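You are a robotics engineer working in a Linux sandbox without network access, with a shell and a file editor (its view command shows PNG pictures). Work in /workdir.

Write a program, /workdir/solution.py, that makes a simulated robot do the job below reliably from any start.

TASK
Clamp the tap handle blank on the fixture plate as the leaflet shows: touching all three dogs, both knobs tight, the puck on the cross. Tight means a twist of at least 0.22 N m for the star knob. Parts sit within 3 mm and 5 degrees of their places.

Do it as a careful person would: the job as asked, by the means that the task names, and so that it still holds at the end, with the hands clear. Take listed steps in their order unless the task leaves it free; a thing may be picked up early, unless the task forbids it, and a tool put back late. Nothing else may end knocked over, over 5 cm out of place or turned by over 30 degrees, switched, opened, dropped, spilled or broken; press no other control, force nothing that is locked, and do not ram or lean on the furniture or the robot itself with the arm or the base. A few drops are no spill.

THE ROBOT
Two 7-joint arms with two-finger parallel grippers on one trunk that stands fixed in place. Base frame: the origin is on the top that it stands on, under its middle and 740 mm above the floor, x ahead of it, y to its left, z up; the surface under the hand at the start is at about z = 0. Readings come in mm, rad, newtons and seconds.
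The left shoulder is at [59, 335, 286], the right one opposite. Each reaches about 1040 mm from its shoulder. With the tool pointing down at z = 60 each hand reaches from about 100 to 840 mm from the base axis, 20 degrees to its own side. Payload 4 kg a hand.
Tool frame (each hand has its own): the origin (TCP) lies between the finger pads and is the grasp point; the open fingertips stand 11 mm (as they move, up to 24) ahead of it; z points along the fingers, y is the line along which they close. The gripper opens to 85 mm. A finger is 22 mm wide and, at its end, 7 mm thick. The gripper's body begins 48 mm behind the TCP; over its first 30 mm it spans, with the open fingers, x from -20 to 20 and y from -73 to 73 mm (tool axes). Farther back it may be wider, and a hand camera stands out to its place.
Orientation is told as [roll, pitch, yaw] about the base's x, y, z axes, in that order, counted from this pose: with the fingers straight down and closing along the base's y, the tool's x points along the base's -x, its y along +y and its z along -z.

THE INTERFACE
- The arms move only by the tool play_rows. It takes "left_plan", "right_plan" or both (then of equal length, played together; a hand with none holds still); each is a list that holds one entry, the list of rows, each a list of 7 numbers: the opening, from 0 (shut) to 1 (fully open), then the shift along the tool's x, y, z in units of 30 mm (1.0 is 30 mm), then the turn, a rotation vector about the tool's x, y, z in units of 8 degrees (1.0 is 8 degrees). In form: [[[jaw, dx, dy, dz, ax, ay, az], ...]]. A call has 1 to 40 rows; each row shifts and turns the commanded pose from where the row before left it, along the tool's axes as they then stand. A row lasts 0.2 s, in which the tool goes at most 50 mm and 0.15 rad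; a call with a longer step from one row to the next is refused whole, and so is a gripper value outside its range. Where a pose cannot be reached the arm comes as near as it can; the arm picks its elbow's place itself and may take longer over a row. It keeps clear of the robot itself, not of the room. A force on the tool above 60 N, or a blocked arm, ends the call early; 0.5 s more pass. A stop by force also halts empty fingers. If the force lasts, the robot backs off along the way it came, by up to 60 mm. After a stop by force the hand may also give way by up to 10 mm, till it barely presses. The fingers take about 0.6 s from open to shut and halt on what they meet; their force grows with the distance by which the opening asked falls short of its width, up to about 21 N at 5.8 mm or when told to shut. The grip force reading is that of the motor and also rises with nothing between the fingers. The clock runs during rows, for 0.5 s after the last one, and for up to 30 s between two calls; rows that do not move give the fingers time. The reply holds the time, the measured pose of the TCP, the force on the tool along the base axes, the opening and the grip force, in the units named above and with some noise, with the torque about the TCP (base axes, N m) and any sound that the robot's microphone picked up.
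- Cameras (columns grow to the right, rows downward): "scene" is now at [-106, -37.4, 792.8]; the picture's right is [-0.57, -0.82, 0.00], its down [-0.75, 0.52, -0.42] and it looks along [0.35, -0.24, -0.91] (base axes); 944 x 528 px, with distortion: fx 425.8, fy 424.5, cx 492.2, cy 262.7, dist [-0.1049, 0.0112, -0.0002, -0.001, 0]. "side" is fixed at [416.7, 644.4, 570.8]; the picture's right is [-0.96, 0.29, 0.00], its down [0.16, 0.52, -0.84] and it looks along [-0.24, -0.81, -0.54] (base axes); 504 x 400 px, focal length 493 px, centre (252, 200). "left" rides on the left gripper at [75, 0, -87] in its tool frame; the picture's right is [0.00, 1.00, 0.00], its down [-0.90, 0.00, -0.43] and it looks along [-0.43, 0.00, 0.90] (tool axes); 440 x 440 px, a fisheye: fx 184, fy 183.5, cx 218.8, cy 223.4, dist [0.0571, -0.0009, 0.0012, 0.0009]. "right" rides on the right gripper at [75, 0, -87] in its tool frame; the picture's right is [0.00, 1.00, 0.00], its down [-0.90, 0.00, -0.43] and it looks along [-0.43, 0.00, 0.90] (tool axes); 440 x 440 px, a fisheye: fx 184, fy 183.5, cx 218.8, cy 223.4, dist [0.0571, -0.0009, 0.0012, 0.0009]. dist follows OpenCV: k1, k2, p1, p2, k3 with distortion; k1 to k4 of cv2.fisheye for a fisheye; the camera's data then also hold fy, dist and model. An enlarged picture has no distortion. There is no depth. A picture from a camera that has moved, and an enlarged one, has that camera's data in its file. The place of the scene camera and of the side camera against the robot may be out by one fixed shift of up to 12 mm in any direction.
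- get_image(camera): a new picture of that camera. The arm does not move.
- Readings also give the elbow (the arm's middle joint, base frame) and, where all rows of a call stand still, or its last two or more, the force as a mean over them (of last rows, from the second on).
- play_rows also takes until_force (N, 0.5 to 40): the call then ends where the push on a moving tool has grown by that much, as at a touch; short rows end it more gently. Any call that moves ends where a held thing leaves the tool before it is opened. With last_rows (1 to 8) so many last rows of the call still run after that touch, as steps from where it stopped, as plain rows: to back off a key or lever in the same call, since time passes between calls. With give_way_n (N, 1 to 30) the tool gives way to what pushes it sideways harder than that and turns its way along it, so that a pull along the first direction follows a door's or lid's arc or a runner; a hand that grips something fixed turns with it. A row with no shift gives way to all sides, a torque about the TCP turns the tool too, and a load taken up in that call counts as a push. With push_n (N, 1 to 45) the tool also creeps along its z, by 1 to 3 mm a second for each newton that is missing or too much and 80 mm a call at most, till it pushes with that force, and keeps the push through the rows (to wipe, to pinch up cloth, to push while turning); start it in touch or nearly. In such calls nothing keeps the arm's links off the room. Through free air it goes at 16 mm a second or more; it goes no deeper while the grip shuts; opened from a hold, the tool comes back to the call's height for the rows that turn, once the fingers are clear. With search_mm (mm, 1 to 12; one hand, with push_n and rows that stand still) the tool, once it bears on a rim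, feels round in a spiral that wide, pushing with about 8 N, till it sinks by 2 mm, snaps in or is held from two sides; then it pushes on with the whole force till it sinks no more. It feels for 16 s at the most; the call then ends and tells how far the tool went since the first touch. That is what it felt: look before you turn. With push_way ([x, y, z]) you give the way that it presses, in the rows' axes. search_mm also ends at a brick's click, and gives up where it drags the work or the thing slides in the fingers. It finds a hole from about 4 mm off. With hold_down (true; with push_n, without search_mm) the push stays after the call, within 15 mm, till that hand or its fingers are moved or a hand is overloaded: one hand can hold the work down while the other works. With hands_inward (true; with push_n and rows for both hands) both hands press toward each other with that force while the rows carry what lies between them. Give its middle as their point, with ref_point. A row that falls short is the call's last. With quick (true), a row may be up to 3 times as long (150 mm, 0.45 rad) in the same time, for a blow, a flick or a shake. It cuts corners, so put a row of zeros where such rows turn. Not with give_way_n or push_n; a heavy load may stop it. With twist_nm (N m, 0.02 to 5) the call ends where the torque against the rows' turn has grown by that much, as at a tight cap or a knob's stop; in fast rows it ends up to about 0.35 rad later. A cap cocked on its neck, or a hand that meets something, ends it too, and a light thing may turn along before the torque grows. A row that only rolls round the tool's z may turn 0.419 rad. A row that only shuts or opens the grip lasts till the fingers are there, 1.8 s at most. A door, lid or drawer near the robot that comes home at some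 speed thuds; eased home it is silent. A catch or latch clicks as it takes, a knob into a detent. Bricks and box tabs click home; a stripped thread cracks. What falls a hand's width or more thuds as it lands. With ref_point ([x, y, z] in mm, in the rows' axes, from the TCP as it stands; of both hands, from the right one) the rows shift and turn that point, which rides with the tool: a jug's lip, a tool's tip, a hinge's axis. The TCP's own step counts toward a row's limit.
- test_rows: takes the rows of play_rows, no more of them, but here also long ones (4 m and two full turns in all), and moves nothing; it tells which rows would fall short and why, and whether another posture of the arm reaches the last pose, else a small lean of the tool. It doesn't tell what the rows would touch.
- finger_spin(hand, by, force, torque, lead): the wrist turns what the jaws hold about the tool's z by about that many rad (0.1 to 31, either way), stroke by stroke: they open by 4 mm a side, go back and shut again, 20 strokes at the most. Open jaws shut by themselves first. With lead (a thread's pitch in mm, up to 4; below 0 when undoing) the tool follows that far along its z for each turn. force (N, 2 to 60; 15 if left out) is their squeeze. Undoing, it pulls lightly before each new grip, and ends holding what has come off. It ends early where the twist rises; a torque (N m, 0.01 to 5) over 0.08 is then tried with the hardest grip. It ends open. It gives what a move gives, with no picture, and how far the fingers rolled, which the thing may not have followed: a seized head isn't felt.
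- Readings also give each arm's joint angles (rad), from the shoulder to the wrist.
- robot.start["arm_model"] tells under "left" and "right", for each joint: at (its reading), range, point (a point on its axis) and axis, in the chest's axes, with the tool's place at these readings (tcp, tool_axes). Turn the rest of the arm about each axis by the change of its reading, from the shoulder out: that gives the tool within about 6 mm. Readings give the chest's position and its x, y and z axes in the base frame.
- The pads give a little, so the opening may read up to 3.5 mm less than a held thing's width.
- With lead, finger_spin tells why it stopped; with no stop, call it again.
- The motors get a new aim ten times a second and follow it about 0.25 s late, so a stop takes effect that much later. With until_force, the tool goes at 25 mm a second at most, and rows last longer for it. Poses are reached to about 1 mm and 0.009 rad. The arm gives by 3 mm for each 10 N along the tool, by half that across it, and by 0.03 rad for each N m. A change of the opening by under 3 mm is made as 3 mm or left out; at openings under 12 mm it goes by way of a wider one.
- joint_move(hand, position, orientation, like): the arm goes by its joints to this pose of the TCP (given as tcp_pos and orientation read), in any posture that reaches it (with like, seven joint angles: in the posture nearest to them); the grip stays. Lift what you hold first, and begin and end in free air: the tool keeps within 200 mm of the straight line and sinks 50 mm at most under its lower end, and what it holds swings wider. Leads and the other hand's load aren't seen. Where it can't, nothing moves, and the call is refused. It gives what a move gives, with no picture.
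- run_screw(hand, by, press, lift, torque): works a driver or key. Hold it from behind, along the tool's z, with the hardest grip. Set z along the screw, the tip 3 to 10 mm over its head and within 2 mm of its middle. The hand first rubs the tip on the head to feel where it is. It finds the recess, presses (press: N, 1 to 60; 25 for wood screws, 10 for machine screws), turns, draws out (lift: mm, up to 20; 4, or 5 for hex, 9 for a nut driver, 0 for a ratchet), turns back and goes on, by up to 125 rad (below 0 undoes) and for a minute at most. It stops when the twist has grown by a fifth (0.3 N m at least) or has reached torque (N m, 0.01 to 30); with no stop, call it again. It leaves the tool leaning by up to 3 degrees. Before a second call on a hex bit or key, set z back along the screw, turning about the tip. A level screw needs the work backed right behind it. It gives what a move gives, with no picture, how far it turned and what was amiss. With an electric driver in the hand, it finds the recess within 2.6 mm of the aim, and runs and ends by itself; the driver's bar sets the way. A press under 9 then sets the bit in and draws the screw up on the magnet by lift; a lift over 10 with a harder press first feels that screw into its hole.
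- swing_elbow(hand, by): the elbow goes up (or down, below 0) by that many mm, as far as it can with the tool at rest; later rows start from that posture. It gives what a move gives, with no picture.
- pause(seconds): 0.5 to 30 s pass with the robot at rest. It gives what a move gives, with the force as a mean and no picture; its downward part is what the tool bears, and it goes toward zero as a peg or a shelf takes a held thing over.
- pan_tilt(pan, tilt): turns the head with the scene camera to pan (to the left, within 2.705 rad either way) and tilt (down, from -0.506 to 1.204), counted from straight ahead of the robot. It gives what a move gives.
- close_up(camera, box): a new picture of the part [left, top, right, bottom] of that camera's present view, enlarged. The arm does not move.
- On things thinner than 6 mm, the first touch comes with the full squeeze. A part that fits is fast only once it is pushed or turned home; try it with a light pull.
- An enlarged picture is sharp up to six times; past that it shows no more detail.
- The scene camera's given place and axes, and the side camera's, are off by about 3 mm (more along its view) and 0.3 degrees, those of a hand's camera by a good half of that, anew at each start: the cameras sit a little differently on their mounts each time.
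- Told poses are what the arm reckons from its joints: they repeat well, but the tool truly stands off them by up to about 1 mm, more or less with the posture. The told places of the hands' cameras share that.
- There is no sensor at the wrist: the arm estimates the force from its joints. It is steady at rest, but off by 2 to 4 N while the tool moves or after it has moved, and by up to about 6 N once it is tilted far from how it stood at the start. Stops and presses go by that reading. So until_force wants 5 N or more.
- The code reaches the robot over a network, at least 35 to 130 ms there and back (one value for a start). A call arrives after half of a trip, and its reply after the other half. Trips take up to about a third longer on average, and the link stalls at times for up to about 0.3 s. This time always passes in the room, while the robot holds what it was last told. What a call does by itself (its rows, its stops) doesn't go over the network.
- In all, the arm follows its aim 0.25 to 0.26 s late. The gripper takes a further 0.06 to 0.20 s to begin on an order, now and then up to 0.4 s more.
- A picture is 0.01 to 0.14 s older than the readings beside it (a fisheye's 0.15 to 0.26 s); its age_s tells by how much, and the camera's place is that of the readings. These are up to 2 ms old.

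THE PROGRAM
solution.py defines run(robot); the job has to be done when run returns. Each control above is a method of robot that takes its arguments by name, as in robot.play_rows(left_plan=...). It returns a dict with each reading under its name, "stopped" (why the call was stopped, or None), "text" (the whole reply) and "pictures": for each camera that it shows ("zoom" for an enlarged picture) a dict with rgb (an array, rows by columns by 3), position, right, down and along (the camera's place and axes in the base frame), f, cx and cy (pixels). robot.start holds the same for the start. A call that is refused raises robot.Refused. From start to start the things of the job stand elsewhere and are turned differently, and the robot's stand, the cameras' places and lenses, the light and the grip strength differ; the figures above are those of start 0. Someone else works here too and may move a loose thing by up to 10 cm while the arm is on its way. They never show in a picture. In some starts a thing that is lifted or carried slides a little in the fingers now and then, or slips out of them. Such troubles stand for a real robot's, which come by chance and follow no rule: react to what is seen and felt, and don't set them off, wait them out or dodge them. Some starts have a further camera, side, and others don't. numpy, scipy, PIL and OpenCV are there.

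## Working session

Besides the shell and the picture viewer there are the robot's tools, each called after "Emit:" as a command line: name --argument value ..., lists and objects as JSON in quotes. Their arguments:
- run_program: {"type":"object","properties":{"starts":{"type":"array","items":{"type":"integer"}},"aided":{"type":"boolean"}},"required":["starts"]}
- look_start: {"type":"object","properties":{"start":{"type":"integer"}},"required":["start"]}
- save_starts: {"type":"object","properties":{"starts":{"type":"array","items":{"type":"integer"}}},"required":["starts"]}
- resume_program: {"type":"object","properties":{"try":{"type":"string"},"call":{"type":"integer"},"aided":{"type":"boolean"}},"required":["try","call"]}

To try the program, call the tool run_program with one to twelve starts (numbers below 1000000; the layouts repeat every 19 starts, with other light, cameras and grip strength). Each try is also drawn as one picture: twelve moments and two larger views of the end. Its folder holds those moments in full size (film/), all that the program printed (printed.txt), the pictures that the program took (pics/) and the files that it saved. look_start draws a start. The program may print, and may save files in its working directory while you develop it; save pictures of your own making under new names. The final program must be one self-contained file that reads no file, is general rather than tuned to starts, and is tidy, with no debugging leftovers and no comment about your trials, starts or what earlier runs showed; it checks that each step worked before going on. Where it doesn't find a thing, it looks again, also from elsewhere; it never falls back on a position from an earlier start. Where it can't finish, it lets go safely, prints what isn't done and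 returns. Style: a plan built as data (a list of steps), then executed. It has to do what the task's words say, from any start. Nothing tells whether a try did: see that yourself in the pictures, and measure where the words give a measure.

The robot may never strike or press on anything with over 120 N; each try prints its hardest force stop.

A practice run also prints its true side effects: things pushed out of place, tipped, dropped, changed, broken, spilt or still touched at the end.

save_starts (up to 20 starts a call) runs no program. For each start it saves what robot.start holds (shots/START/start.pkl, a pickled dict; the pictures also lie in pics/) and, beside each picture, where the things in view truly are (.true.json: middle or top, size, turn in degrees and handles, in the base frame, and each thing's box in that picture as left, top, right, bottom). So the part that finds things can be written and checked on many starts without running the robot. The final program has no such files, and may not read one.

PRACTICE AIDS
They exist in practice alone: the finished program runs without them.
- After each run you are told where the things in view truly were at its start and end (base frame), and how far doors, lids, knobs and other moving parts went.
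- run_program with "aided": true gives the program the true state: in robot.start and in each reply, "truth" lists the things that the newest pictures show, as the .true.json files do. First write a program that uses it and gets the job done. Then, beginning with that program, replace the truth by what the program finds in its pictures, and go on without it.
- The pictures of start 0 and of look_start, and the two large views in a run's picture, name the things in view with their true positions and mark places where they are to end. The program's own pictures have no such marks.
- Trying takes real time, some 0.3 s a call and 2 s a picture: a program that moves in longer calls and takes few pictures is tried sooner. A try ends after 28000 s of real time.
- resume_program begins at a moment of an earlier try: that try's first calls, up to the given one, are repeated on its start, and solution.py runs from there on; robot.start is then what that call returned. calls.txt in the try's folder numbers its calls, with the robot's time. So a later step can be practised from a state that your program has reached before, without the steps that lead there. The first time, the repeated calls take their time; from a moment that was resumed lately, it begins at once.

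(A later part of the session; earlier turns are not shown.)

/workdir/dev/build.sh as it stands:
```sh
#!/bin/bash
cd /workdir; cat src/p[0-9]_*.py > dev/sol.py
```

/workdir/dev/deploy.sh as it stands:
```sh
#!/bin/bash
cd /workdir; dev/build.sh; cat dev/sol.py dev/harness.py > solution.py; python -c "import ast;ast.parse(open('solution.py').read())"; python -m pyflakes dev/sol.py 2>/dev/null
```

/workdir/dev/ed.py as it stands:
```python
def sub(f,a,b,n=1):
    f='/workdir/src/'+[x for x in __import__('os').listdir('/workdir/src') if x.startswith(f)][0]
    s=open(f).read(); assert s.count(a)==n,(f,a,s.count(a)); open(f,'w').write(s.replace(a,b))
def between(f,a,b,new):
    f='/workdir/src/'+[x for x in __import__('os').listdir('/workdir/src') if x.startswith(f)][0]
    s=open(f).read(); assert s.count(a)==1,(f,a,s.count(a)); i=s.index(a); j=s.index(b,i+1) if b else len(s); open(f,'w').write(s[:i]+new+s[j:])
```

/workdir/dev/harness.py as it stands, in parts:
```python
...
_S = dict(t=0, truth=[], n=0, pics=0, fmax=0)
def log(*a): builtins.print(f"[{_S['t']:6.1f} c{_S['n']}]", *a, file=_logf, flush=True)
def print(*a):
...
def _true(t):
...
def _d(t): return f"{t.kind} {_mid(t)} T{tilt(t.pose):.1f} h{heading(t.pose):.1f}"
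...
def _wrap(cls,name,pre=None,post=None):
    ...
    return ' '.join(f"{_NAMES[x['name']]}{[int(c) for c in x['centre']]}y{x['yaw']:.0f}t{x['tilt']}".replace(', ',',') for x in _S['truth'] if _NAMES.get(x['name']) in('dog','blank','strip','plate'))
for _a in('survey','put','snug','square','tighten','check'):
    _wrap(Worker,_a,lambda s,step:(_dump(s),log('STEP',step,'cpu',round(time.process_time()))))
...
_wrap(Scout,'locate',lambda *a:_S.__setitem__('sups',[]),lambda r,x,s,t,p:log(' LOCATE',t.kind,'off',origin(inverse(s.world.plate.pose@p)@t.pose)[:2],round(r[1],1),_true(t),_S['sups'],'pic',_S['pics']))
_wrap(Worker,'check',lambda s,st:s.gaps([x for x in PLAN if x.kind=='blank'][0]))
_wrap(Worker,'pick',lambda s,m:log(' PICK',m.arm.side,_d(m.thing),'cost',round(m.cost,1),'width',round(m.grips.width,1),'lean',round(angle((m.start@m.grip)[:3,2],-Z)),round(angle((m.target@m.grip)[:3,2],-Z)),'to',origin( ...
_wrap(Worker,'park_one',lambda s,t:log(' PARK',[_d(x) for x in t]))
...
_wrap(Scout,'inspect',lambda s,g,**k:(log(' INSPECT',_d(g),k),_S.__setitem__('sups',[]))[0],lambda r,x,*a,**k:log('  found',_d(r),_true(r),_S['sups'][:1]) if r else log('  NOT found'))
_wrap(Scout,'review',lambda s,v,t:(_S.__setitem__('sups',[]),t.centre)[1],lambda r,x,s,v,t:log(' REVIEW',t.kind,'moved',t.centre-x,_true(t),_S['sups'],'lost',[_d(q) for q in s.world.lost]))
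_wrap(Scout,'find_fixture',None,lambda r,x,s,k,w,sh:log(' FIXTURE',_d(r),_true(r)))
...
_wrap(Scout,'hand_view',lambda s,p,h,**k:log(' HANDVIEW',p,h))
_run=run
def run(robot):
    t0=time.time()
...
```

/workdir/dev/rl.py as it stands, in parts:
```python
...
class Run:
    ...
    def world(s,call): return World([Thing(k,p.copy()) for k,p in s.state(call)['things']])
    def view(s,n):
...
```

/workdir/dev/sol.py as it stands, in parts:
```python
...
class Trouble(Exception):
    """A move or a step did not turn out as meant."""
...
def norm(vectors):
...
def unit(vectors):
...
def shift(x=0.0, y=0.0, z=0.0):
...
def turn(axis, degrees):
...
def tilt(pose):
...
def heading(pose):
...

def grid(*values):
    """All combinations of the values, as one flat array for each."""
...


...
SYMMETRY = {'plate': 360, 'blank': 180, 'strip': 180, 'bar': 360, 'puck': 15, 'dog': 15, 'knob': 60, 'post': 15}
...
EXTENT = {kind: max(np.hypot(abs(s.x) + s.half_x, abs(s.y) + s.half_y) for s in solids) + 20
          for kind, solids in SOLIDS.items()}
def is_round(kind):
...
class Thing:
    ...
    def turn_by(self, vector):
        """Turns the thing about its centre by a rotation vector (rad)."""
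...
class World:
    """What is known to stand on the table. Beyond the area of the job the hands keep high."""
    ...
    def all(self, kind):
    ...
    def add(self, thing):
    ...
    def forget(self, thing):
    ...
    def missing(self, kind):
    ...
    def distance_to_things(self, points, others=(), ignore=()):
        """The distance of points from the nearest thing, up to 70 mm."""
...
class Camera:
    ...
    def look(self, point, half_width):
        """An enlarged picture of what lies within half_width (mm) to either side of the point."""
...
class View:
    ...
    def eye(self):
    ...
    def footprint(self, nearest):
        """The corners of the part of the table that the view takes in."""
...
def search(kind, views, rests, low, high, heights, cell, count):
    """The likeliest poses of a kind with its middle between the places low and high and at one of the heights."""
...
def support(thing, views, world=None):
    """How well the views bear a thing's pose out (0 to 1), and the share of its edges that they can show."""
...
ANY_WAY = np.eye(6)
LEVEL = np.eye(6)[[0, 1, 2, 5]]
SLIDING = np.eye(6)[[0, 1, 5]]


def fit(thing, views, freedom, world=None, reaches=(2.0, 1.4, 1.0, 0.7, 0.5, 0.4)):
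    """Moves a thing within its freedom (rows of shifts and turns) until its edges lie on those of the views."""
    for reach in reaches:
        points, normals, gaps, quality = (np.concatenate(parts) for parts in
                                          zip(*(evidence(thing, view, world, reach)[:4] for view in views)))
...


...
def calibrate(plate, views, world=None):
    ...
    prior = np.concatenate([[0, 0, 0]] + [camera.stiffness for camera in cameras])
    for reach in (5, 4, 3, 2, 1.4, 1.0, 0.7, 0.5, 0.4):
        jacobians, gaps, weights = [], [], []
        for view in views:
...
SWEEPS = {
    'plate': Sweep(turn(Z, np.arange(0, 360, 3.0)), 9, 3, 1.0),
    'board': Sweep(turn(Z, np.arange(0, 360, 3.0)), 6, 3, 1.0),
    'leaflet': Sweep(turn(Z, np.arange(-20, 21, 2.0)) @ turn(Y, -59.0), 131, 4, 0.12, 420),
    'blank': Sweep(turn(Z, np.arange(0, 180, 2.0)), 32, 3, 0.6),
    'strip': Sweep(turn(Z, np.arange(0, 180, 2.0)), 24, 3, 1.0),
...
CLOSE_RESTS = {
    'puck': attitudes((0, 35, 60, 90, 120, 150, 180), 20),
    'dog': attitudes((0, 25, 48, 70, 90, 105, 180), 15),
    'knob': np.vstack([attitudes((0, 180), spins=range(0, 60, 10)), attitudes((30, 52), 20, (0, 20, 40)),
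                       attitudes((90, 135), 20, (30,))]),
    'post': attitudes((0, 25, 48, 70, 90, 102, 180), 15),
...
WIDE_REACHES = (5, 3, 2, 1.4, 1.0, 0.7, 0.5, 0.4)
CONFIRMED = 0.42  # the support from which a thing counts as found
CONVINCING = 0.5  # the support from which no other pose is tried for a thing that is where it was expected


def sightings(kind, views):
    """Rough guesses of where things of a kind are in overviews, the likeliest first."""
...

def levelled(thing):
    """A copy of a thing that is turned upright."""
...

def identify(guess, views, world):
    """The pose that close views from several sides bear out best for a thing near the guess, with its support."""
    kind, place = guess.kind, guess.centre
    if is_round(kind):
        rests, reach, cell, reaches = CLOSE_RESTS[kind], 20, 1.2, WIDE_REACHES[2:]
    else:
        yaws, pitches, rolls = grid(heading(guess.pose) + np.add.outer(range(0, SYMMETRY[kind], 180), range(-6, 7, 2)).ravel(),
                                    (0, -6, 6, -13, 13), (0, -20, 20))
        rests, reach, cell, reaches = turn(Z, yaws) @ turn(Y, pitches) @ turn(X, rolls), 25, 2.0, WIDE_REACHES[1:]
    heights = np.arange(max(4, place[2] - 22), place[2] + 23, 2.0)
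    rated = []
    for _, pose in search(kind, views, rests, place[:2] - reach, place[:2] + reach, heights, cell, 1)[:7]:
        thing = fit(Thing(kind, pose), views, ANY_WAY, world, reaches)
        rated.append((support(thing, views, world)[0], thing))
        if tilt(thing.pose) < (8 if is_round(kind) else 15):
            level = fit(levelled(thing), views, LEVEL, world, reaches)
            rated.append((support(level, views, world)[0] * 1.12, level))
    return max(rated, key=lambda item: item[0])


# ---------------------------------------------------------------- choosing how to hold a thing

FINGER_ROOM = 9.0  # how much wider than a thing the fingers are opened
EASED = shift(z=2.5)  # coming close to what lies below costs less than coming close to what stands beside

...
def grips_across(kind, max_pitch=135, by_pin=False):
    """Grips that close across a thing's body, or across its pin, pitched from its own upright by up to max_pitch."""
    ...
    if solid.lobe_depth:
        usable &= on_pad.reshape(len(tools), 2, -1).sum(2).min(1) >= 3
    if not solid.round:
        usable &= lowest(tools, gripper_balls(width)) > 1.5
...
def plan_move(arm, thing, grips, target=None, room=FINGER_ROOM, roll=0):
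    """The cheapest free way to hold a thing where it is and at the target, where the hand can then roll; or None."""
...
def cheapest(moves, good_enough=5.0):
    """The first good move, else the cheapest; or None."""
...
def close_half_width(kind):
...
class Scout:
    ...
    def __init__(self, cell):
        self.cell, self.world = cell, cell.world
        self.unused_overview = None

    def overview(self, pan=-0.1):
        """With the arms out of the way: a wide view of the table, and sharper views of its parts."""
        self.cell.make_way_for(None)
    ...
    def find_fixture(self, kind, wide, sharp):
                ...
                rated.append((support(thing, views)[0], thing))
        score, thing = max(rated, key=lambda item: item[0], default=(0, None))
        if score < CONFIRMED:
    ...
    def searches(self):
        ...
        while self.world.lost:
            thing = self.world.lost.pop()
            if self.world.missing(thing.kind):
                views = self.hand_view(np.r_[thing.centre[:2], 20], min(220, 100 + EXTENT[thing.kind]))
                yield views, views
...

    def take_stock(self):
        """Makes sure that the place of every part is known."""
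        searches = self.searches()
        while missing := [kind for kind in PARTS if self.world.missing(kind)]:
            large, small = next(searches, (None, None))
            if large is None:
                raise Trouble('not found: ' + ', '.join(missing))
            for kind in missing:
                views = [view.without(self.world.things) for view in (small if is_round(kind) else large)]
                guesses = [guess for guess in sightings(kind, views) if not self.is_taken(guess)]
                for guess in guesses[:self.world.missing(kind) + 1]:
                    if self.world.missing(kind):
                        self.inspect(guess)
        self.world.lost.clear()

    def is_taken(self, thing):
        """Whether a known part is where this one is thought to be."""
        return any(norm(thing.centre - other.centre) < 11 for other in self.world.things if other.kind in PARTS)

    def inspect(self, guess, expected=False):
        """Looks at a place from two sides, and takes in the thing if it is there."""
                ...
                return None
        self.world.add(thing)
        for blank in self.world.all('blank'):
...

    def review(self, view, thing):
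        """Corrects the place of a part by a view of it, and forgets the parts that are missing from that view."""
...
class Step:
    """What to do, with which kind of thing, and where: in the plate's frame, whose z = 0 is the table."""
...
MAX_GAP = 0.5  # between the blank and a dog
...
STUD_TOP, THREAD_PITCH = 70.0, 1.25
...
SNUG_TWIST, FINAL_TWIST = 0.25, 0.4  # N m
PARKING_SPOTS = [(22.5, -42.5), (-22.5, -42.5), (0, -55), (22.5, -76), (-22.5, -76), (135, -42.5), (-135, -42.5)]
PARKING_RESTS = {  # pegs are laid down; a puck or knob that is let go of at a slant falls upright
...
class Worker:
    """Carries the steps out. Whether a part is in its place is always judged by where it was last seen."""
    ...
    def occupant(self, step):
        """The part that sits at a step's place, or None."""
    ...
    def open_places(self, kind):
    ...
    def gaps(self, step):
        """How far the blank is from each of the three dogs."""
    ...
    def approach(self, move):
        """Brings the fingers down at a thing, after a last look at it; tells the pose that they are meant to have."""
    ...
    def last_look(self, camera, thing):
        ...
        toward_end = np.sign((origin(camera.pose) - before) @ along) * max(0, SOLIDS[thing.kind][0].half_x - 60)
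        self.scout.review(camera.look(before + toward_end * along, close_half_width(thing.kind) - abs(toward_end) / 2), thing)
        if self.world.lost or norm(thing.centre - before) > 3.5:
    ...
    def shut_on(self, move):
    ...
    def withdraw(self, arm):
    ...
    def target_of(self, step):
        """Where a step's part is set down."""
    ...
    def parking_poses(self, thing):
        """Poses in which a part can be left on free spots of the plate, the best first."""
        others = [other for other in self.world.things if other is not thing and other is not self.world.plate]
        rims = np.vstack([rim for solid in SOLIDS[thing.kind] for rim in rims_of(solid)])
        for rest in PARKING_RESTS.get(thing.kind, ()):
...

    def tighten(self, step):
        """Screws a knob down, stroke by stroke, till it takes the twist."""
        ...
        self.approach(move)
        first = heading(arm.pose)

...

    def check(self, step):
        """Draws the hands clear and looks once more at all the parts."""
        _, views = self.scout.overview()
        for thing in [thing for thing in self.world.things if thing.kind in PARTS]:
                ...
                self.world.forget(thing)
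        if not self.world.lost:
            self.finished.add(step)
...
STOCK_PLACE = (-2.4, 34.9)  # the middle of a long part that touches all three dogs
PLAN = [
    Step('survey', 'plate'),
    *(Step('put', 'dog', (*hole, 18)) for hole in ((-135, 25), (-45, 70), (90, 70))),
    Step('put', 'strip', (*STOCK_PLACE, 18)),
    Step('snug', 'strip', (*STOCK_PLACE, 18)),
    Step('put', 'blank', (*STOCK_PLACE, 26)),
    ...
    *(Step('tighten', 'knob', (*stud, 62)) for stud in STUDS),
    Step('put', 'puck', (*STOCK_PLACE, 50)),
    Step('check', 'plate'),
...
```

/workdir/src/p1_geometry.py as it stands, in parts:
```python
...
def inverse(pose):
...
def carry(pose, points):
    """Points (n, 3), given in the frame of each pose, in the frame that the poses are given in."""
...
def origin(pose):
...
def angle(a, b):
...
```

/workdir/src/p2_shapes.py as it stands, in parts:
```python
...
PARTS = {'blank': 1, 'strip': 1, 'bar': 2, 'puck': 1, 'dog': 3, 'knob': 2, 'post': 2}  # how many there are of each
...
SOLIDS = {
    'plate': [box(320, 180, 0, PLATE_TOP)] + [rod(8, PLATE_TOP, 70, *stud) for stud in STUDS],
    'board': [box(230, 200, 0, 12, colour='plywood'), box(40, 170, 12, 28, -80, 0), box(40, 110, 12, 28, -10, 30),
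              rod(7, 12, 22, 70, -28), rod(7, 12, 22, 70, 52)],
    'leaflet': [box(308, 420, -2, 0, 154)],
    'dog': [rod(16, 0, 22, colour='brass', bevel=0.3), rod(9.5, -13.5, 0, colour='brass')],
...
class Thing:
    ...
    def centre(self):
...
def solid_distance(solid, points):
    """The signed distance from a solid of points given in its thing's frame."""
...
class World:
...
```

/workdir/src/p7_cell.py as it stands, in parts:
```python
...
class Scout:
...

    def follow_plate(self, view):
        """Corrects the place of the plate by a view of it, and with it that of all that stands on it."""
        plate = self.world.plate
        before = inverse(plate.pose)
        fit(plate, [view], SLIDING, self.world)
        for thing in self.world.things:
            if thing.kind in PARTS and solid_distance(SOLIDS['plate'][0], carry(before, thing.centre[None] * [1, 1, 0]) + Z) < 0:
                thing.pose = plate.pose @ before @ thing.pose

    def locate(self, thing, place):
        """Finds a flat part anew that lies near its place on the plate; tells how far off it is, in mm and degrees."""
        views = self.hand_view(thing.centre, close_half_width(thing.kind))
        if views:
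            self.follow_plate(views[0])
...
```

```bash
cd /workdir/dev; cat > /tmp/e1.py <<'EOF'
from ed import *
# 1 knob grip depth
sub('p6', """        usable &= on_pad.reshape(len(tools), 2, -1).sum(2).min(1) >= 3
""", """        usable &= (on_pad.reshape(len(tools), 2, -1).sum(2).min(1) >= 3) & (depth < 9)
""")

# 2 follow_plate
between('p7', "    def follow_plate(self, view):", "    def locate(self", '''    def follow_plate(self, view):
        """Corrects the place of the plate, and with it that of all that stands on it, if a view shows it well."""
        plate, others = self.world.plate, self.world.without(self.world.plate)
        fits = [fit(copy.copy(plate), [view], SLIDING, others, reaches) for reaches in (REACHES[4:], REACHES)]
        score, seen = max(((support(seen, [view], others)[0], seen) for seen in fits), key=lambda item: item[0])
        if score < 0.25 or angle(view.pose[:3, 2], -Z) > 55:
            return
        before, plate.pose = inverse(plate.pose), seen.pose
        for thing in others.things:
            if thing.kind in PARTS and solid_distance(SOLIDS['plate'][0], carry(before, thing.centre[None] * [1, 1, 0]) + Z) < 0:
                thing.pose = plate.pose @ before @ thing.pose

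''')
EOF
python /tmp/e1.py; grep -n "WIDE_REACHES\|reaches=" ../src/*.py
```

```text
../src/p5_vision.py:267:def fit(thing, views, freedom, world=None, reaches=(2.0, 1.4, 1.0, 0.7, 0.5, 0.4)):
../src/p5_vision.py:340:WIDE_REACHES = (5, 3, 2, 1.4, 1.0, 0.7, 0.5, 0.4)
../src/p5_vision.py:374:        rests, reach, cell, reaches = CLOSE_RESTS[kind], 20, 1.2, WIDE_REACHES[2:]
../src/p5_vision.py:378:        rests, reach, cell, reaches = turn(Z, yaws) @ turn(Y, pitches) @ turn(X, rolls), 25, 2.0, WIDE_REACHES[1:]
../src/p7_cell.py:87:            fit(guess, wide, SLIDING, reaches=(10, 8, 6, 5, 4, 3, 2))
../src/p7_cell.py:89:                thing = fit(Thing(kind, guess.pose @ turn(Z, flip)), views, freedom, reaches=(8, 6, *WIDE_REACHES))
../src/p7_cell.py:118:            fit(thing, views, SLIDING, reaches=(8, 6, *WIDE_REACHES))
../src/p7_cell.py:179:        thing = fit(copy.copy(guess), views, LEVEL, self.world, WIDE_REACHES[2:])
../src/p7_cell.py:187:                seen = fit(copy.copy(blank), views, LEVEL, self.world.without(blank), WIDE_REACHES[1:])
../src/p7_cell.py:221:        seen = [fit(copy.copy(thing), views, SLIDING, self.world.without(thing), WIDE_REACHES[2:]) for thing in (part, dog)]
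../src/p7_cell.py:229:                fit(part, [view], SLIDING, self.world, WIDE_REACHES[2:])
../src/p8_work.py:166:            thing = fit(Thing(kind, pose), views, freedom[:3 + turns], reaches=WIDE_REACHES[2:])Traceback (most recent call last):
  File "/tmp/e1.py", line 1, in <module>
    from ed import *
ModuleNotFoundError: No module named 'ed'
```

```bash
cd /workdir/dev; cat > /tmp/e1.py <<'EOF'
import sys; sys.path.insert(0,'/workdir/dev')
from ed import *
# 1 knob grip depth
sub('p6', """        usable &= on_pad.reshape(len(tools), 2, -1).sum(2).min(1) >= 3
""", """        usable &= (on_pad.reshape(len(tools), 2, -1).sum(2).min(1) >= 3) & (depth < 9)
""")

# fit: one number for the reach
between('p5', "def fit(thing, views, freedom", "        points, normals, gaps, quality = (np", '''def fit(thing, views, freedom, world=None, off=2):
    """Moves a thing within its freedom (rows of shifts and turns) until its edges lie on those of the views."""
    for reach in REACHES[REACHES.index(off):]:
''')
sub('p5', "SLIDING = np.eye(6)[[0, 1, 5]]\n", "SLIDING = np.eye(6)[[0, 1, 5]]\nREACHES = (10, 8, 6, 5, 4, 3, 2, 1.4, 1.0, 0.7, 0.5, 0.4)  # how far off edges are looked for, round by round\n")
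sub('p5', "    for reach in (5, 4, 3, 2, 1.4, 1.0, 0.7, 0.5, 0.4):\n", "    for reach in REACHES[3:]:\n")
sub('p5', "WIDE_REACHES = (5, 3, 2, 1.4, 1.0, 0.7, 0.5, 0.4)\n", "")
sub('p7', "fit(guess, wide, SLIDING, reaches=(10, 8, 6, 5, 4, 3, 2))", "fit(guess, wide, SLIDING, off=10)")
sub('p7', "reaches=(8, 6, *WIDE_REACHES)", "off=8", 2)
sub('p7', "self.world.without(blank), WIDE_REACHES[1:])", "self.world.without(blank), off=3)")
sub('p7', ", WIDE_REACHES[2:])", ")", 3)
sub('p8', ", reaches=WIDE_REACHES[2:])", ")")

# identify
between('p5', "def identify(guess, views, world):", None, '''def identify(guess, views, world):
    """The pose that close views from several sides bear out best for a thing near the guess, with its support."""
    kind, place = guess.kind, guess.centre
    if is_round(kind):
        rests, reach, cell, off = CLOSE_RESTS[kind], 20, 1.2, 2
    else:
        yaws, pitches, rolls = grid(heading(guess.pose) + np.add.outer(range(0, SYMMETRY[kind], 180), range(-6, 7, 2)).ravel(),
                                    (0, -6, 6, -13, 13), (0, -20, 20))
        rests, reach, cell, off = turn(Z, yaws) @ turn(Y, pitches) @ turn(X, rolls), 25, 2.0, 3
    heights = np.arange(max(4, place[2] - 22), place[2] + 23, 2.0)
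    things = [Thing(kind, pose) for _, pose in search(kind, views, rests, place[:2] - reach, place[:2] + reach, heights, cell, 1)[:7]]
    if kind == 'bar':
        things.append(copy.copy(things[0]))
        things[-1].turn_by(np.pi * things[0].pose[:3, 2])
    rated = []
    for thing in things:
        rated.append((support(fit(thing, views, ANY_WAY, world, off), views, world)[0], thing))
        if tilt(thing.pose) < (8 if is_round(kind) else 15):
            level = fit(levelled(thing), views, LEVEL, world, off)
            rated.append((support(level, views, world)[0] * 1.12, level))
    return best_of(rated)


''')
sub('p1', '''def grid(*values):''', '''def best_of(rated):
    """Of pairs of a score and a candidate, the one with the highest score."""
    return max(rated, key=lambda pair: pair[0], default=(0, None))


def grid(*values):''')
sub('p7', "max(rated, key=lambda item: item[0], default=(0, None))", "best_of(rated)")
sub('p8', "max(rated, key=lambda item: item[0])", "best_of(rated)")

# 6 sightings on top of known things
between('p5', "def sightings(kind, views):", "def levelled(thing):", '''def sightings(kind, views, world=None):
    """Rough guesses of where things of a kind are in overviews, the likeliest first."""
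    sweep, found = SWEEPS[kind], []
    for view in views:
        low, high = view.footprint(sweep.nearest)
        counts = np.ceil((high - low) / (sweep.window * view.eye[2])).astype(int)
        for index in np.ndindex(*counts):
            first, last = (low + (high - low) * (np.array(index) + side) / counts for side in (0, 1))
            found += [(score, Thing(kind, pose), view) for score, pose in
                      search(kind, [view], sweep.rests, first, last, [sweep.height], sweep.cell, PARTS.get(kind, 1))]
    guesses = []
    for score, guess, view in sorted(found, key=lambda item: -item[0]):
        if score < 0.13 or len(guesses) == 8:
            break
        if world and is_round(kind):
            bring_into_sight(guess, view, world)
        if all(norm(guess.centre - other.centre) > min(EXTENT[kind] / 2, 40) for other in guesses):
            guesses.append(guess)
    return guesses


def bring_into_sight(guess, view, world):
    """What is seen where a flat part would hide it has to lie on that part."""
    steps = np.arange(0, 80, 2.0)[:, None] * unit(view.eye - guess.centre)
    hidden = World(thing for thing in world.things if thing.kind in ('blank', 'strip', 'bar')).distance_to_things(guess.centre + steps) < 0
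    if hidden.any():
        guess.pose = shift(*(steps[hidden][-1] + steps[5])) @ guess.pose


''')
sub('p5', """CONFIRMED = 0.42  # the support from which a thing counts as found
""", """CONFIRMED = 0.42  # the support from which a thing counts as found
MISTAKABLE = {'strip': 0.62}  # what is easily seen in the edges of other things needs more
""")

# 3, 5 take_stock, inspect
sub('p7', """        self.unused_overview = None

    def overview""", """        self.unused_overview = None
        self.standard = 1.0  # lowered a little by each search that was in vain

    def overview""")
sub('p7', """            thing = self.world.lost.pop()
            if self.world.missing(thing.kind):
                views""", """            thing = self.world.lost.pop()
            if self.world.missing(thing.kind) and not self.inspect(thing, expected=True):
                views""")
between('p7', "    def take_stock(self):", "    def is_taken(self", '''    def take_stock(self):
        """Makes sure that the place of every part is known."""
        searches, inspected = self.searches(), []
        while any(map(self.world.missing, PARTS)):
            large, small = next(searches, (None, None))
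            if large is None:
                self.standard *= 0.88
                raise Trouble('not found: ' + ', '.join(filter(self.world.missing, PARTS)))
            for kind in filter(self.world.missing, PARTS):
                views = [view.without(self.world.things) for view in (small if is_round(kind) else large)]
                guesses = [guess for guess in sightings(kind, views, self.world) if not self.is_taken(guess)]
                for guess in guesses[:self.world.missing(kind) + 2]:
                    if self.world.missing(kind) and not any(other.kind == kind and norm(other.centre - guess.centre) < 8 for other in inspected):
                        inspected.append(guess)
                        self.inspect(guess)
        self.world.lost.clear()
        self.standard = 1.0

''')
between('p7', "        thing = fit(copy.copy(guess), views, LEVEL, self.world)", "        self.world.add(thing)", '''        thing = fit(copy.copy(guess), views, LEVEL, self.world)
        score = support(thing, views, self.world)[0] * expected
        if score < CONVINCING:
            other_score, other = identify(guess, [view.without(self.world.things) for view in views], self.world)
            if other_score > max(1.2 * score, MISTAKABLE.get(guess.kind, CONFIRMED) * self.standard):
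                thing = other
            elif score < 0.3:
                return None
        if self.is_taken(thing):
            return None
''')

# 2 follow_plate
between('p7', "    def follow_plate(self, view):", "    def locate(self", '''    def follow_plate(self, view):
        """Corrects the place of the plate, and with it that of all that stands on it, if a view shows it well."""
        plate, others = self.world.plate, self.world.without(self.world.plate)
        fits = [fit(copy.copy(plate), [view], SLIDING, others, off) for off in (2, 8)]
        score, seen = best_of((support(seen, [view], others)[0], seen) for seen in fits)
        if score < 0.25 or angle(view.pose[:3, 2], -Z) > 55:
            return
        before, plate.pose = inverse(plate.pose), seen.pose
        for thing in others.things:
            if thing.kind in PARTS and solid_distance(SOLIDS['plate'][0], carry(before, thing.centre[None] * [1, 1, 0]) + Z) < 0:
                thing.pose = plate.pose @ before @ thing.pose

''')

# 5 review
between('p7', "    def review(self, view, thing):", None, '''    def review(self, views, thing=None):
        """Forgets the parts that are missing from views, and corrects the place of the one that they are aimed at."""
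        for part in [other for other in self.world.things if other.kind in PARTS]:
            others = self.world.without(part)
            if part is thing:
                fit(part, views, SLIDING, others)
            score, share = support(part, views, others)
            if share > 0.7 and score < 0.15 and part is not thing:
                score = support(fit(copy.copy(part), views, SLIDING, others, off=3), views, others)[0]
            if share > 0.7 and score < (0.3 if part is thing else 0.15):
                self.world.forget(part)


''')
sub('p8', "self.scout.review(camera.look(before + toward_end * along, close_half_width(thing.kind) - abs(toward_end) / 2), thing)",
 "view = camera.look(before + toward_end * along, close_half_width(thing.kind) - abs(toward_end) / 2)\n        self.scout.review([view], thing)")
between('p8', "        _, views = self.scout.overview()", "        if not self.world.lost:", "        self.scout.review(self.scout.overview()[1])\n")
EOF
python /tmp/e1.py; ./build.sh; grep -n "class Scout" -B3 -A3 sol.py | head; grep -n "def review" -A16 sol.py
```

```text
1271-    return max(50, EXTENT[kind] - 8)
1272-
1273-
1274:class Scout:
1275-    """Finds the things, and keeps the knowledge of them up to date."""
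1276-
1277-    def __init__(self, cell):
1447:    def review(self, views, thing=None):
1448-        """Forgets the parts that are missing from views, and corrects the place of the one that they are aimed at."""
1449-        for part in [other for other in self.world.things if other.kind in PARTS]:
1450-            others = self.world.without(part)
1451-            if part is thing:
1452-                fit(part, views, SLIDING, others)
1453-            score, share = support(part, views, others)
1454-            if share > 0.7 and score < 0.15 and part is not thing:
1455-                score = support(fit(copy.copy(part), views, SLIDING, others, off=3), views, others)[0]
1456-            if share > 0.7 and score < (0.3 if part is thing else 0.15):
1457-                self.world.forget(part)
1458-
1459-
1460-# ---------------------------------------------------------------- the steps of the job
1461-
1462-@dataclass(frozen=True, eq=False)
1463-class Step:
```

```bash
cd /workdir/dev; cat > /tmp/e2.py <<'EOF'
import sys; sys.path.insert(0,'/workdir/dev')
from ed import *
sub('p7', """            if self.world.missing(thing.kind) and not self.inspect(thing, expected=True):
                views""", """            if self.world.missing(thing.kind):
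                views""")
sub('p7', """        searches, inspected = self.searches(), []
""", """        for thing in list(self.world.lost):
            if self.world.missing(thing.kind) and self.inspect(thing, expected=True):
                self.world.lost.remove(thing)
        searches, inspected = self.searches(), []
""")
EOF
python /tmp/e2.py; ./build.sh; cat > trv.py <<'EOF'
from rl import *
import sys
rng=np.random.default_rng(0)
T=[];F=[]
for st in map(int,sys.argv[1:]):
    r=Run('027',st)
    for n,p in r.pics.items():
        if p['cam']=='scene' or p['t']<60 or p['t']>1100: continue
        nxt=r.log[p['line']+1]
        if 'REVIEW' not in nxt: continue
        w=r.world(p['call']); v=r.view(n); kind=re.search(r'REVIEW (\w+)',nxt)[1]
        for part in [t for t in w.things if t.kind in PARTS]:
            o=w.without(part); s,sh=support(part,[v],o)
            if sh<=0.7: continue
            s2=support(fit(copy.copy(part),[v],SLIDING,o,off=3),[v],o)[0]
            T.append((round(max(s,s2),2),round(s,2),st,n,part.kind))
            for k in range(2):
                a=rng.uniform(0,6.28); d=rng.uniform(25,40); q=Thing(part.kind,shift(d*np.cos(a),d*np.sin(a))@part.pose)
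                s,sh=support(q,[v],o)
                if sh>0.7: F.append((round(max(s,support(fit(q,[v],SLIDING,o,off=3),[v],o)[0]),2),round(s,2),st,n,part.kind))
T.sort();F.sort()
print(len(T),[tuple(map(str,t)) for t in T[:14]]); print(len(F),np.percentile([f[0] for f in F],[50,75,90,95]).tolist(),[(float(f[0]),f[4]) for f in F[-25:]])
EOF
python trv.py 76 78 84 85 90 81
```

```text
119 [('0.02', '0.02', '76', '107', 'knob'), ('0.08', '0.06', '81', '89', 'blank'), ('0.4', '0.16', '90', '49', 'dog'), ('0.41', '0.19', '90', '49', 'post'), ('0.47', '0.32', '90', '90', 'post'), ('0.47', '0.4', '85', '39', 'puck'), ('0.51', '0.18', '84', '55', 'dog'), ('0.51', '0.46', '81', '44', 'post'), ('0.51', '0.48', '84', '80', 'blank'), ('0.53', '0.23', '90', '39', 'dog'), ('0.55', '0.18', '90', '100', 'post'), ('0.55', '0.37', '84', '60', 'dog'), ('0.55', '0.51', '85', '49', 'dog'), ('0.56', '0.34', '90', '77', 'bar')]
197 [0.05, 0.09, 0.17, 0.31599999999999967] [(0.15, 'bar'), (0.15, 'blank'), (0.16, 'blank'), (0.17, 'post'), (0.17, 'bar'), (0.17, 'strip'), (0.19, 'bar'), (0.19, 'blank'), (0.2, 'bar'), (0.2, 'bar'), (0.21, 'post'), (0.23, 'bar'), (0.25, 'post'), (0.28, 'bar'), (0.31, 'bar'), (0.34, 'bar'), (0.35, 'bar'), (0.38, 'bar'), (0.44, 'bar'), (0.44, 'bar'), (0.46, 'bar'), (0.48, 'bar'), (0.59, 'strip'), (0.59, 'strip'), (0.6, 'blank')]
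```

```bash
cd /workdir/dev; cat > /tmp/e3.py <<'EOF'
import sys; sys.path.insert(0,'/workdir/dev')
from ed import *
between('p7', "            score, share = support(part, views, others)", None, '''            score, share = support(part, views, others)
            if share > 0.7 and score < 0.3:
                if part is thing or support(fit(copy.copy(part), views, SLIDING, others, off=3), views, others)[0] < 0.2:
                    self.world.forget(part)


''')
sub('p8', "PARKING_SPOTS = [(22.5, -42.5), (-22.5, -42.5), (0, -55), (22.5, -76), (-22.5, -76), (135, -42.5), (-135, -42.5)]",
 "PARKING_SPOTS = [(22.5, -42.5), (-22.5, -42.5), (0, -74), (0, -36), (22.5, -76), (-22.5, -76), (135, -42.5), (-135, -42.5)]")
sub('p8', '''        """Poses in which a part can be left on free spots of the plate, the best first."""
        others = [other for other in self.world.things if other is not thing and other is not self.world.plate]
''', '''        """Poses in which a part can be left on spots of the plate that are free and stay so, the best first."""
        others = [other for other in self.world.things if other is not thing and other is not self.world.plate]
        others += [Thing(kind, self.target_of(step)) for kind in PARTS if kind != thing.kind for step in self.open_places(kind)]
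''')
between('p8', "    def tighten(self, step):", "        first = heading(arm.pose)", '''    def reach_knob(self, step):
        """Brings the fingers down round a knob; tells the move and by how many degrees the hand can then roll."""
        knob = self.occupant(step)
        for stroke in (240, 180, 120, 60):
            if move := cheapest(plan_move(arm, knob, grips_across('knob', 0), room=13, roll=stroke)
                                for arm in self.cell.arms_for(knob.centre)):
                self.approach(move)
                return move, stroke
        raise Trouble('there is no room to turn the knob')

    def loosen(self, step):
        self.finished.discard(step)
        move, stroke = self.reach_knob(step)
        for _ in range(-(-180 // stroke)):
            move.arm.roll(stroke)
            self.shut_on(move)
            move.arm.roll(-stroke, THREAD_PITCH)
            move.arm.set_opening(move.opening)
        self.withdraw(move.arm)

    def tighten(self, step):
        """Screws a knob down, stroke by stroke, till it takes the twist."""
        move, stroke = self.reach_knob(step)
        arm, knob, tight = move.arm, move.thing, False
''')
sub('p8', '''    def check(self, step):''', '''    def verify(self, step):
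        """Measures whether the clamped blank still touches the dogs; if not, the clamping is undone to be done over."""
        if (self.gaps(step) < 2 * MAX_GAP + 0.2 * self.tries[step]).all():
            return self.finished.add(step)
        self.finished -= {other for other in self.plan if other.action == 'square' or other.kind == 'blank'}
        for other in self.plan:
            if other.action == 'tighten':
                self.loosen(other)

    def check(self, step):''')
sub('p9', """    Step('put', 'puck',""", """    Step('verify', 'blank', (*STOCK_PLACE, 26)),
    Step('put', 'puck',""")
EOF
python /tmp/e3.py; ./build.sh; cat tp.py; sed -n 1,40p mkworlds.py
```

```text
from tq import *
import sys
WS={**pickle.load(open('worlds0.pkl','rb')),**pickle.load(open('worlds1.pkl','rb'))}
def lean(p): return angle(p[:3,2],-Z)
class W2(Worker):
    def pick(s,m):
        s.m=m
        if not m.arm.resting: pass
        for a in s.cell.arms:
            if a is not m.arm: s.cell.put(a,a.rest)
        h=backed_off(m.start@m.grip,gripper_balls(m.opening)); m.arm.opening=m.opening
        r=m.arm.route(h)
        if not r: print('R1',origin(m.arm.pose),m.arm.joints,origin(h),m.arm.posture(h)[0],why(m.arm,np.array([h]),m.arm.balls(),[]),m.arm.link_clearance(m.arm.posture(h)[0]),m.arm.link_clearance(m.arm.joints),m.arm.clearance(np.array([m.arm.pose,h]),m.arm.balls(),floor=70))
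        s.cell.put(m.arm,h)
        s.world.things.remove(m.thing); m.arm.held=m.thing; m.arm.hold=inverse(m.grip); s.cell.reply[m.arm.side+'_width']=m.grips.width
        p=m.start@m.grip; s.cell.put(m.arm,shift(z=max(30,HIGH-lowest(p,m.arm.balls())))@p)
        g=m.target@m.grip; h=shift(z=max(ENTRY.get(m.thing.kind,0)+15,HIGH-lowest(g,m.arm.balls())))@g
        r2=m.arm.route(h); s.cell.put(m.arm,h)
        s.out.append(f"{m.thing.kind}{m.arm.side[0].upper()}{m.cost:.0f}({lean(p):.0f}>{lean(g):.0f})"+("E" if m.grips.width!=WIDTHS[m.thing.kind] else "")+('' if r else '!r1')+('' if r2 else '!r2'))
    def seat(s,a,t): return True
    def lower(s,a,t,e=0): s.out[-1]='PARK:'+s.out[-1]
    def release(s,a,drop=0):
        t=a.held; a.held=None; t.pose=s.m.target
        if tilt(t.pose)<60 and tilt(t.pose)>1: t=levelled(t); t.pose[2,3]=18
        s.world.add(t); a.opening=s.m.opening; s.cell.put(a,backed_off(s.m.target@s.m.grip,a.balls()))
    def tryreach(s,g):
        p=s.world.plate; m=cheapest(plan_move(arm,p,g,room=0) for arm in s.cell.arms_for(origin(p.pose@g.tools[0])))
        if not m: return 'NONE'
        for a in s.cell.arms:
            if a is not m.arm: s.cell.put(a,a.rest)
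        m.arm.opening=m.opening; h=backed_off(m.start@m.grip,m.arm.balls()); r=m.arm.route(h); s.cell.put(m.arm,h)
        return f"{m.arm.side[0]}{m.cost:.0f}/{lean(m.start@m.grip):.0f}"+('' if r else '!r')
    def snug(s,step):
        t=s.occupant(step); t.pose=s.place_of(step); o=[]
        for spot,f in SHOVES:
            o.append(s.tryreach(grips_at(np.r_[np.add(step.place[:2],spot),FLUSH]-18*turn(Z,f)[:3,0],f)))
        o.append(s.tryreach(grips_at((22,36.1,FLUSH),90,55,77)))
        s.out.append('SN['+' '.join(o)+']'); s.finished.add(step)
    def square(s,step):
        s.out.append('SQ'+s.tryreach(grips_at(origin(step.pose@shift(-44,0,2)),0,24,46))); s.finished.add(step)
    def tighten(s,step):
        t=s.occupant(step)
        for stroke in (240, 180, 120, 60):
            if m := cheapest(plan_move(arm, t, grips_across(t.kind,0), room=13, roll=stroke) for arm in s.cell.arms_for(t.centre)): break
        s.out.append(f"tight{m.arm.side[0]}{stroke}" if m else 'NOTIGHT'); t.pose=s.place_of(step); s.finished.add(step)
for st in sorted(WS)[int(sys.argv[1])::2] if __name__=='__main__' else []:
    t0=time.time(); c=FakeCell(WS[st]['start'])
    for k,p in WS[st]['things']: c.world.add(Thing(k,p))
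    plan=PLAN[1:-1]; w=W2(c,plan); w.out=[]
    for i in range(40):
        u=[s for s in plan if not w.is_done(s)]
        if not u: break
        try: getattr(w,u[0].action)(u[0])
        except Trouble as e: w.out.append('TROUBLE '+str(e)); break
    print(st%19,*w.out,round(time.time()-t0,1),flush=True)
from vt import *
import sys
out={}
for st in STARTS[int(sys.argv[1])::2]:
    s=C(st)
    W=World(); W.add(s.plate)
    for k in('board','leaflet'):
        if s.true(k): W.add(thing_of(s.true(k)[0]))
        else:
            wide=s.tag('wide'); tiles=s.tag('tile'); c=[]
            for g in sightings(k,wide)[:3]:
                fit(g,wide,SLIDING,None,(10,7,5,3,2)); fit(g,tiles,SLIDING,None,WIDE_REACHES); c.append((support(g,tiles)[0],g))
            W.add(max(c,key=lambda x:x[0])[1])
    for k,n in PARTS.items():
        for t in s.true(k):
            g=thing_of(t)
            if t['tilt']: g.pose=shift(*(np.array(t['centre'])-g.centre))@g.pose
            sp,th=identify(g,[v.without(W.things) for v in s.near(t)],W); W.add(th)
    out[st]=dict(things=[(t.kind,t.pose) for t in W.things],start={k:v for k,v in s.d['start'].items() if k not in('pictures','truth')})
pickle.dump(out,open(f'worlds{sys.argv[1]}.pkl','wb'))
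```

```bash
cd /workdir/dev; python - <<'EOF'
s=open('tp.py').read()
s=s.replace("    def tighten(s,step):","    def verify(s,step): s.finished.add(step)\n    def tighten(s,step):")
open('tp.py','w').write(s)
EOF
(python tp.py 0 > o0.txt 2>&1 &) ; python tp.py 1 > o1.txt 2>&1; sleep 8; cat o0.txt o1.txt | sed 's/SN\[[^]]*\]//g; s/  */ /g' | cut -c1-420; grep -c NONE o0.txt o1.txt
```

```text
0 dogR4(15>15) dogR3(15>15) dogL4(15>15) stripR5(8>8) blankR3(16>16) postR2(0>0) postR13(45>45) barR14(0>0) PARK:barR8(16>16) barR4(8>8) knobR1(0>0) knobR2(0>0) SQr1/0 SQr1/0 tightr240 tightr240 puckR3(15>15) 5.0
2 dogL4(15>15) dogL2(15>15) dogL2(0>0) stripR4(8>8) blankR2(8>8) postR2(15>15) PARK:postR11(15>15)E postL12(45>45) barR5(8>8) barR5(16>16) knobR1(0>0) knobL3(0>0) SQl1/0 SQl0/0 tightl240 tightl240 puckL2(0>0) 6.3
4 dogL3(0>0) dogL2(0>0) dogL1(0>0) stripR4(8>8) blankR2(16>16) postR3(15>15) postR8(35>30) barR4(16>16) barR4(8>8) knobR2(0>0) knobL3(0>0) SQl1/0 SQl0/0 tightl240 tightl240 puckR5(0>0) 4.6
6 dogL4(15>15) dogL3(15>15) dogL1(0>0) stripR5(8>8) blankR3(16>16) postR2(15>15) postL4(15>15) barR5(16>16) barR7(16>16) knobR1(0>0) knobL2(0>0) SQl1/0 SQl2/0 tightl240 tightl240 puckL3(0>0) 5.6
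8 dogL3(15>15) dogR4(15>15) PARK:dogR3(1>15) dogL15(30>60) stripR6(8>8) blankR3(16>16) postR5(13>30) PARK:postR4(5>15) postL13(30>60) barL1(0>0) barL1(0>0) knobL3(0>0) knobL1(0>0) SQl1/0 SQl0/0 tightl240 tightl240 puckL5(11>30) 11.6
10 dogL4(15>15) dogL3(15>15) dogL3(15>15) stripR5(8>8) blankR2(16>16) postR1(0>0) PARK:postR4(15>15)E postL14(45>45) barR14(8>8) PARK:barR8(16>16) barR3(8>8) knobR1(0>0) knobR1(0>0) SQr1/0 SQr1/0 tightr240 tightr240 puckR2(0>0) 7.6
12 dogR3(0>0) dogR2(0>0) dogR3(15>15) stripR3(8>8) blankR4(8>8) postR2(0>0) PARK:postR4(0>15) postL15(30>60) barL1(0>0) barR4(0>0) knobL3(0>0) knobL2(0>0) SQl1/0 SQl1/0 tightl240 tightl240 puckL5(17>30) 7.8
14 dogR3(0>0) dogR9(5>45) PARK:dogR8(15>0)E dogL16(30>60) stripR5(8>8) blankR3(16>16) PARK:postL4(0>0) postR14(30>60) PARK:postR3(0>15) postL14(30>60) barL2(0>0) barL2(0>0) knobL2(0>0) knobL2(0>0) SQl1/0 SQl0/0 tightl240 tightl240 puckL4(23>15) 12.5
16 dogR4(15>15) dogR2(15>15) dogR3(15>15) stripR5(8>8) blankR4(16>16) postR3(15>15) postL3(15>15) barR4(8>8) barR7(24>24) knobR2(0>0) knobL2(6>0) SQr3/0 SQl3/15 tightl240 tightl120 puckR5(11>30) 4.5
18 dogR3(0>0) dogR2(0>0) PARK:dogL7(15>15) dogL13(45>45) stripR4(8>8) blankR2(8>8) postR3(0>0) postR4(15>15) barR5(16>16) barR3(8>8) knobR1(0>0) knobR2(0>0) SQr1/0 SQr4/15 tightr240 tightr240 PARK:puckR14(34>52) puckR3(15>15) 10.9
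1 dogL5(15>15) dogL2(15>15) dogR4(15>15) stripR4(8>8) blankR3(16>16) PARK:postR8(15>21) postL14(45>45) postR16(29>60) barR3(8>8) barR6(16>16) knobR1(0>0) knobL3(0>0) SQl1/0 SQl0/0 tightl240 tightl240 puckL3(19>15) 10.5
3 dogL3(0>0) dogL3(15>15) PARK:dogR5(0>15) dogL18(30>60) stripR4(8>8) blankR2(16>16) postR3(0>0) postR4(15>15) barR4(16>16) barR4(8>8) knobR12(0>0) PARK:knobL8(26>30) knobL1(0>0) SQl1/0 SQl0/0 tightl240 tightl240 puckL3(19>15) 5.6
5 dogL3(0>0) dogR4(0>0) PARK:dogR4(3>15) dogL13(45>45) stripR4(8>8) blankR3(16>16) postR2(15>15) PARK:postL6(18>0) postL13(45>45) barR3(8>8) barR5(16>16) knobR1(0>0) knobL3(0>0) SQl1/0 SQl0/0 tightl240 tightl240 puckL2(0>0) 12.0
7 dogL5(15>15) dogL2(0>0) dogL2(0>0) stripR5(8>8) blankR4(16>16) postR15(47>45) PARK:postL9(32>0) postL17(45>45) barR4(16>16) barR8(24>24) knobR2(0>0) knobL3(0>0) SQr3/0 SQl3/15 tightl240 tightl120 puckL6(15>15) 9.7
9 dogL4(15>15) dogL4(15>15) dogL2(15>15) stripR4(8>8) blankR2(8>8) postR3(15>15) postR2(15>15) barR4(8>8) barR2(8>8) knobL4(0>0) knobL2(0>0) SQl1/0 SQl0/0 tightl240 tightl240 puckL9(21>45) 3.4
11 dogL3(0>0) dogL5(15>15) dogR7(19>30) stripR4(8>8) blankR3(16>16) postR3(15>15) PARK:postL6(8>0) postL13(45>45) barR5(16>16) barR4(8>8) knobR11(0>0) PARK:knobR6(26>30) knobL2(0>0) SQl1/0 SQl0/0 tightl240 tightl240 puckL2(0>0) 9.6
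13 dogL5(15>15) dogL3(15>15) dogL2(0>0) stripR5(8>8) blankR3(16>16) postR4(15>15) postR6(12>30) barR4(8>8) barR4(16>16) knobR1(0>0) knobL2(0>0) SQr2/15 SQr4/30 tightr240 tightl240 puckR3(0>0) 4.2
15 dogL4(15>15) dogL2(15>15) dogL2(0>0) stripR5(8>8) blankR4(16>16) postR3(15>15) PARK:postL7(15>15) postL18(45>45) barR4(8>8) barR7(24>24) knobR3(0>0) knobL3(0>0) SQr3/0 SQl3/15 tightl240 tightl120 puckL3(0>0) 8.7
17 dogL4(15>15) dogL2(15>15) dogL9(41>30) stripR4(8>8) blankR3(16>16) postR3(0>0) PARK:postR4(0>15) postL17(30>60) barR3(8>8) barR6(16>16) knobR1(0>0) knobL4(0>0) SQl1/0 SQl0/0 tightl240 tightl240 puckR5(15>15) 8.4
o0.txt:0
o1.txt:0
```

```bash
cd /workdir/dev; python - <<'EOF'
s=open('harness.py').read()
s=s.replace("('survey','put','snug','square','tighten','check')","('survey','put','snug','square','tighten','verify','check')")
s=s.replace("_wrap(Worker,'check',lambda s,st:s.gaps([x for x in PLAN if x.kind=='blank'][0]))\n","_wrap(Worker,'loosen',lambda s,st:log(' LOOSEN',st))\n")
a=s.index("_wrap(Scout,'review'"); b=s.index("\n",a)
s=s[:a]+"_wrap(Scout,'review',lambda s,v,t=None:(_S.__setitem__('sups',[]),t and t.centre)[1],lambda r,x,s,v,t=None:log(' REVIEW',*((t.kind,'moved',t.centre-x,_true(t)) if t else ()),_S['sups'],'lost',[_d(q) for q in s.world.lost]))\n_wrap(Scout,'follow_plate',lambda s,v:(_S.__setitem__('sups',[]),s.world.plate.pose)[1],lambda r,x,s,v:log(' PLATE',_S['sups'],'elev',round(90-angle(v.pose[:3,2],-Z)),'moved',origin(s.world.plate.pose-x)[:2],_true(s.world.plate)))"+s[b:]
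s=s.replace("_run=run\n","""_g=Worker.gaps
def _forced(s,st):
    r=_g(s,st)
    if FORCE_REDO and st.action=='verify' and not s.tries[st] and int(s.cell.robot.start['left_tcp_pos'][0])%2: log(' FORCED REDO'); return r+2
    return r
Worker.gaps=_forced; FORCE_REDO=True
_run=run
""")
open('harness.py','w').write(s)
EOF
./deploy.sh
```

```text
(no output)
```

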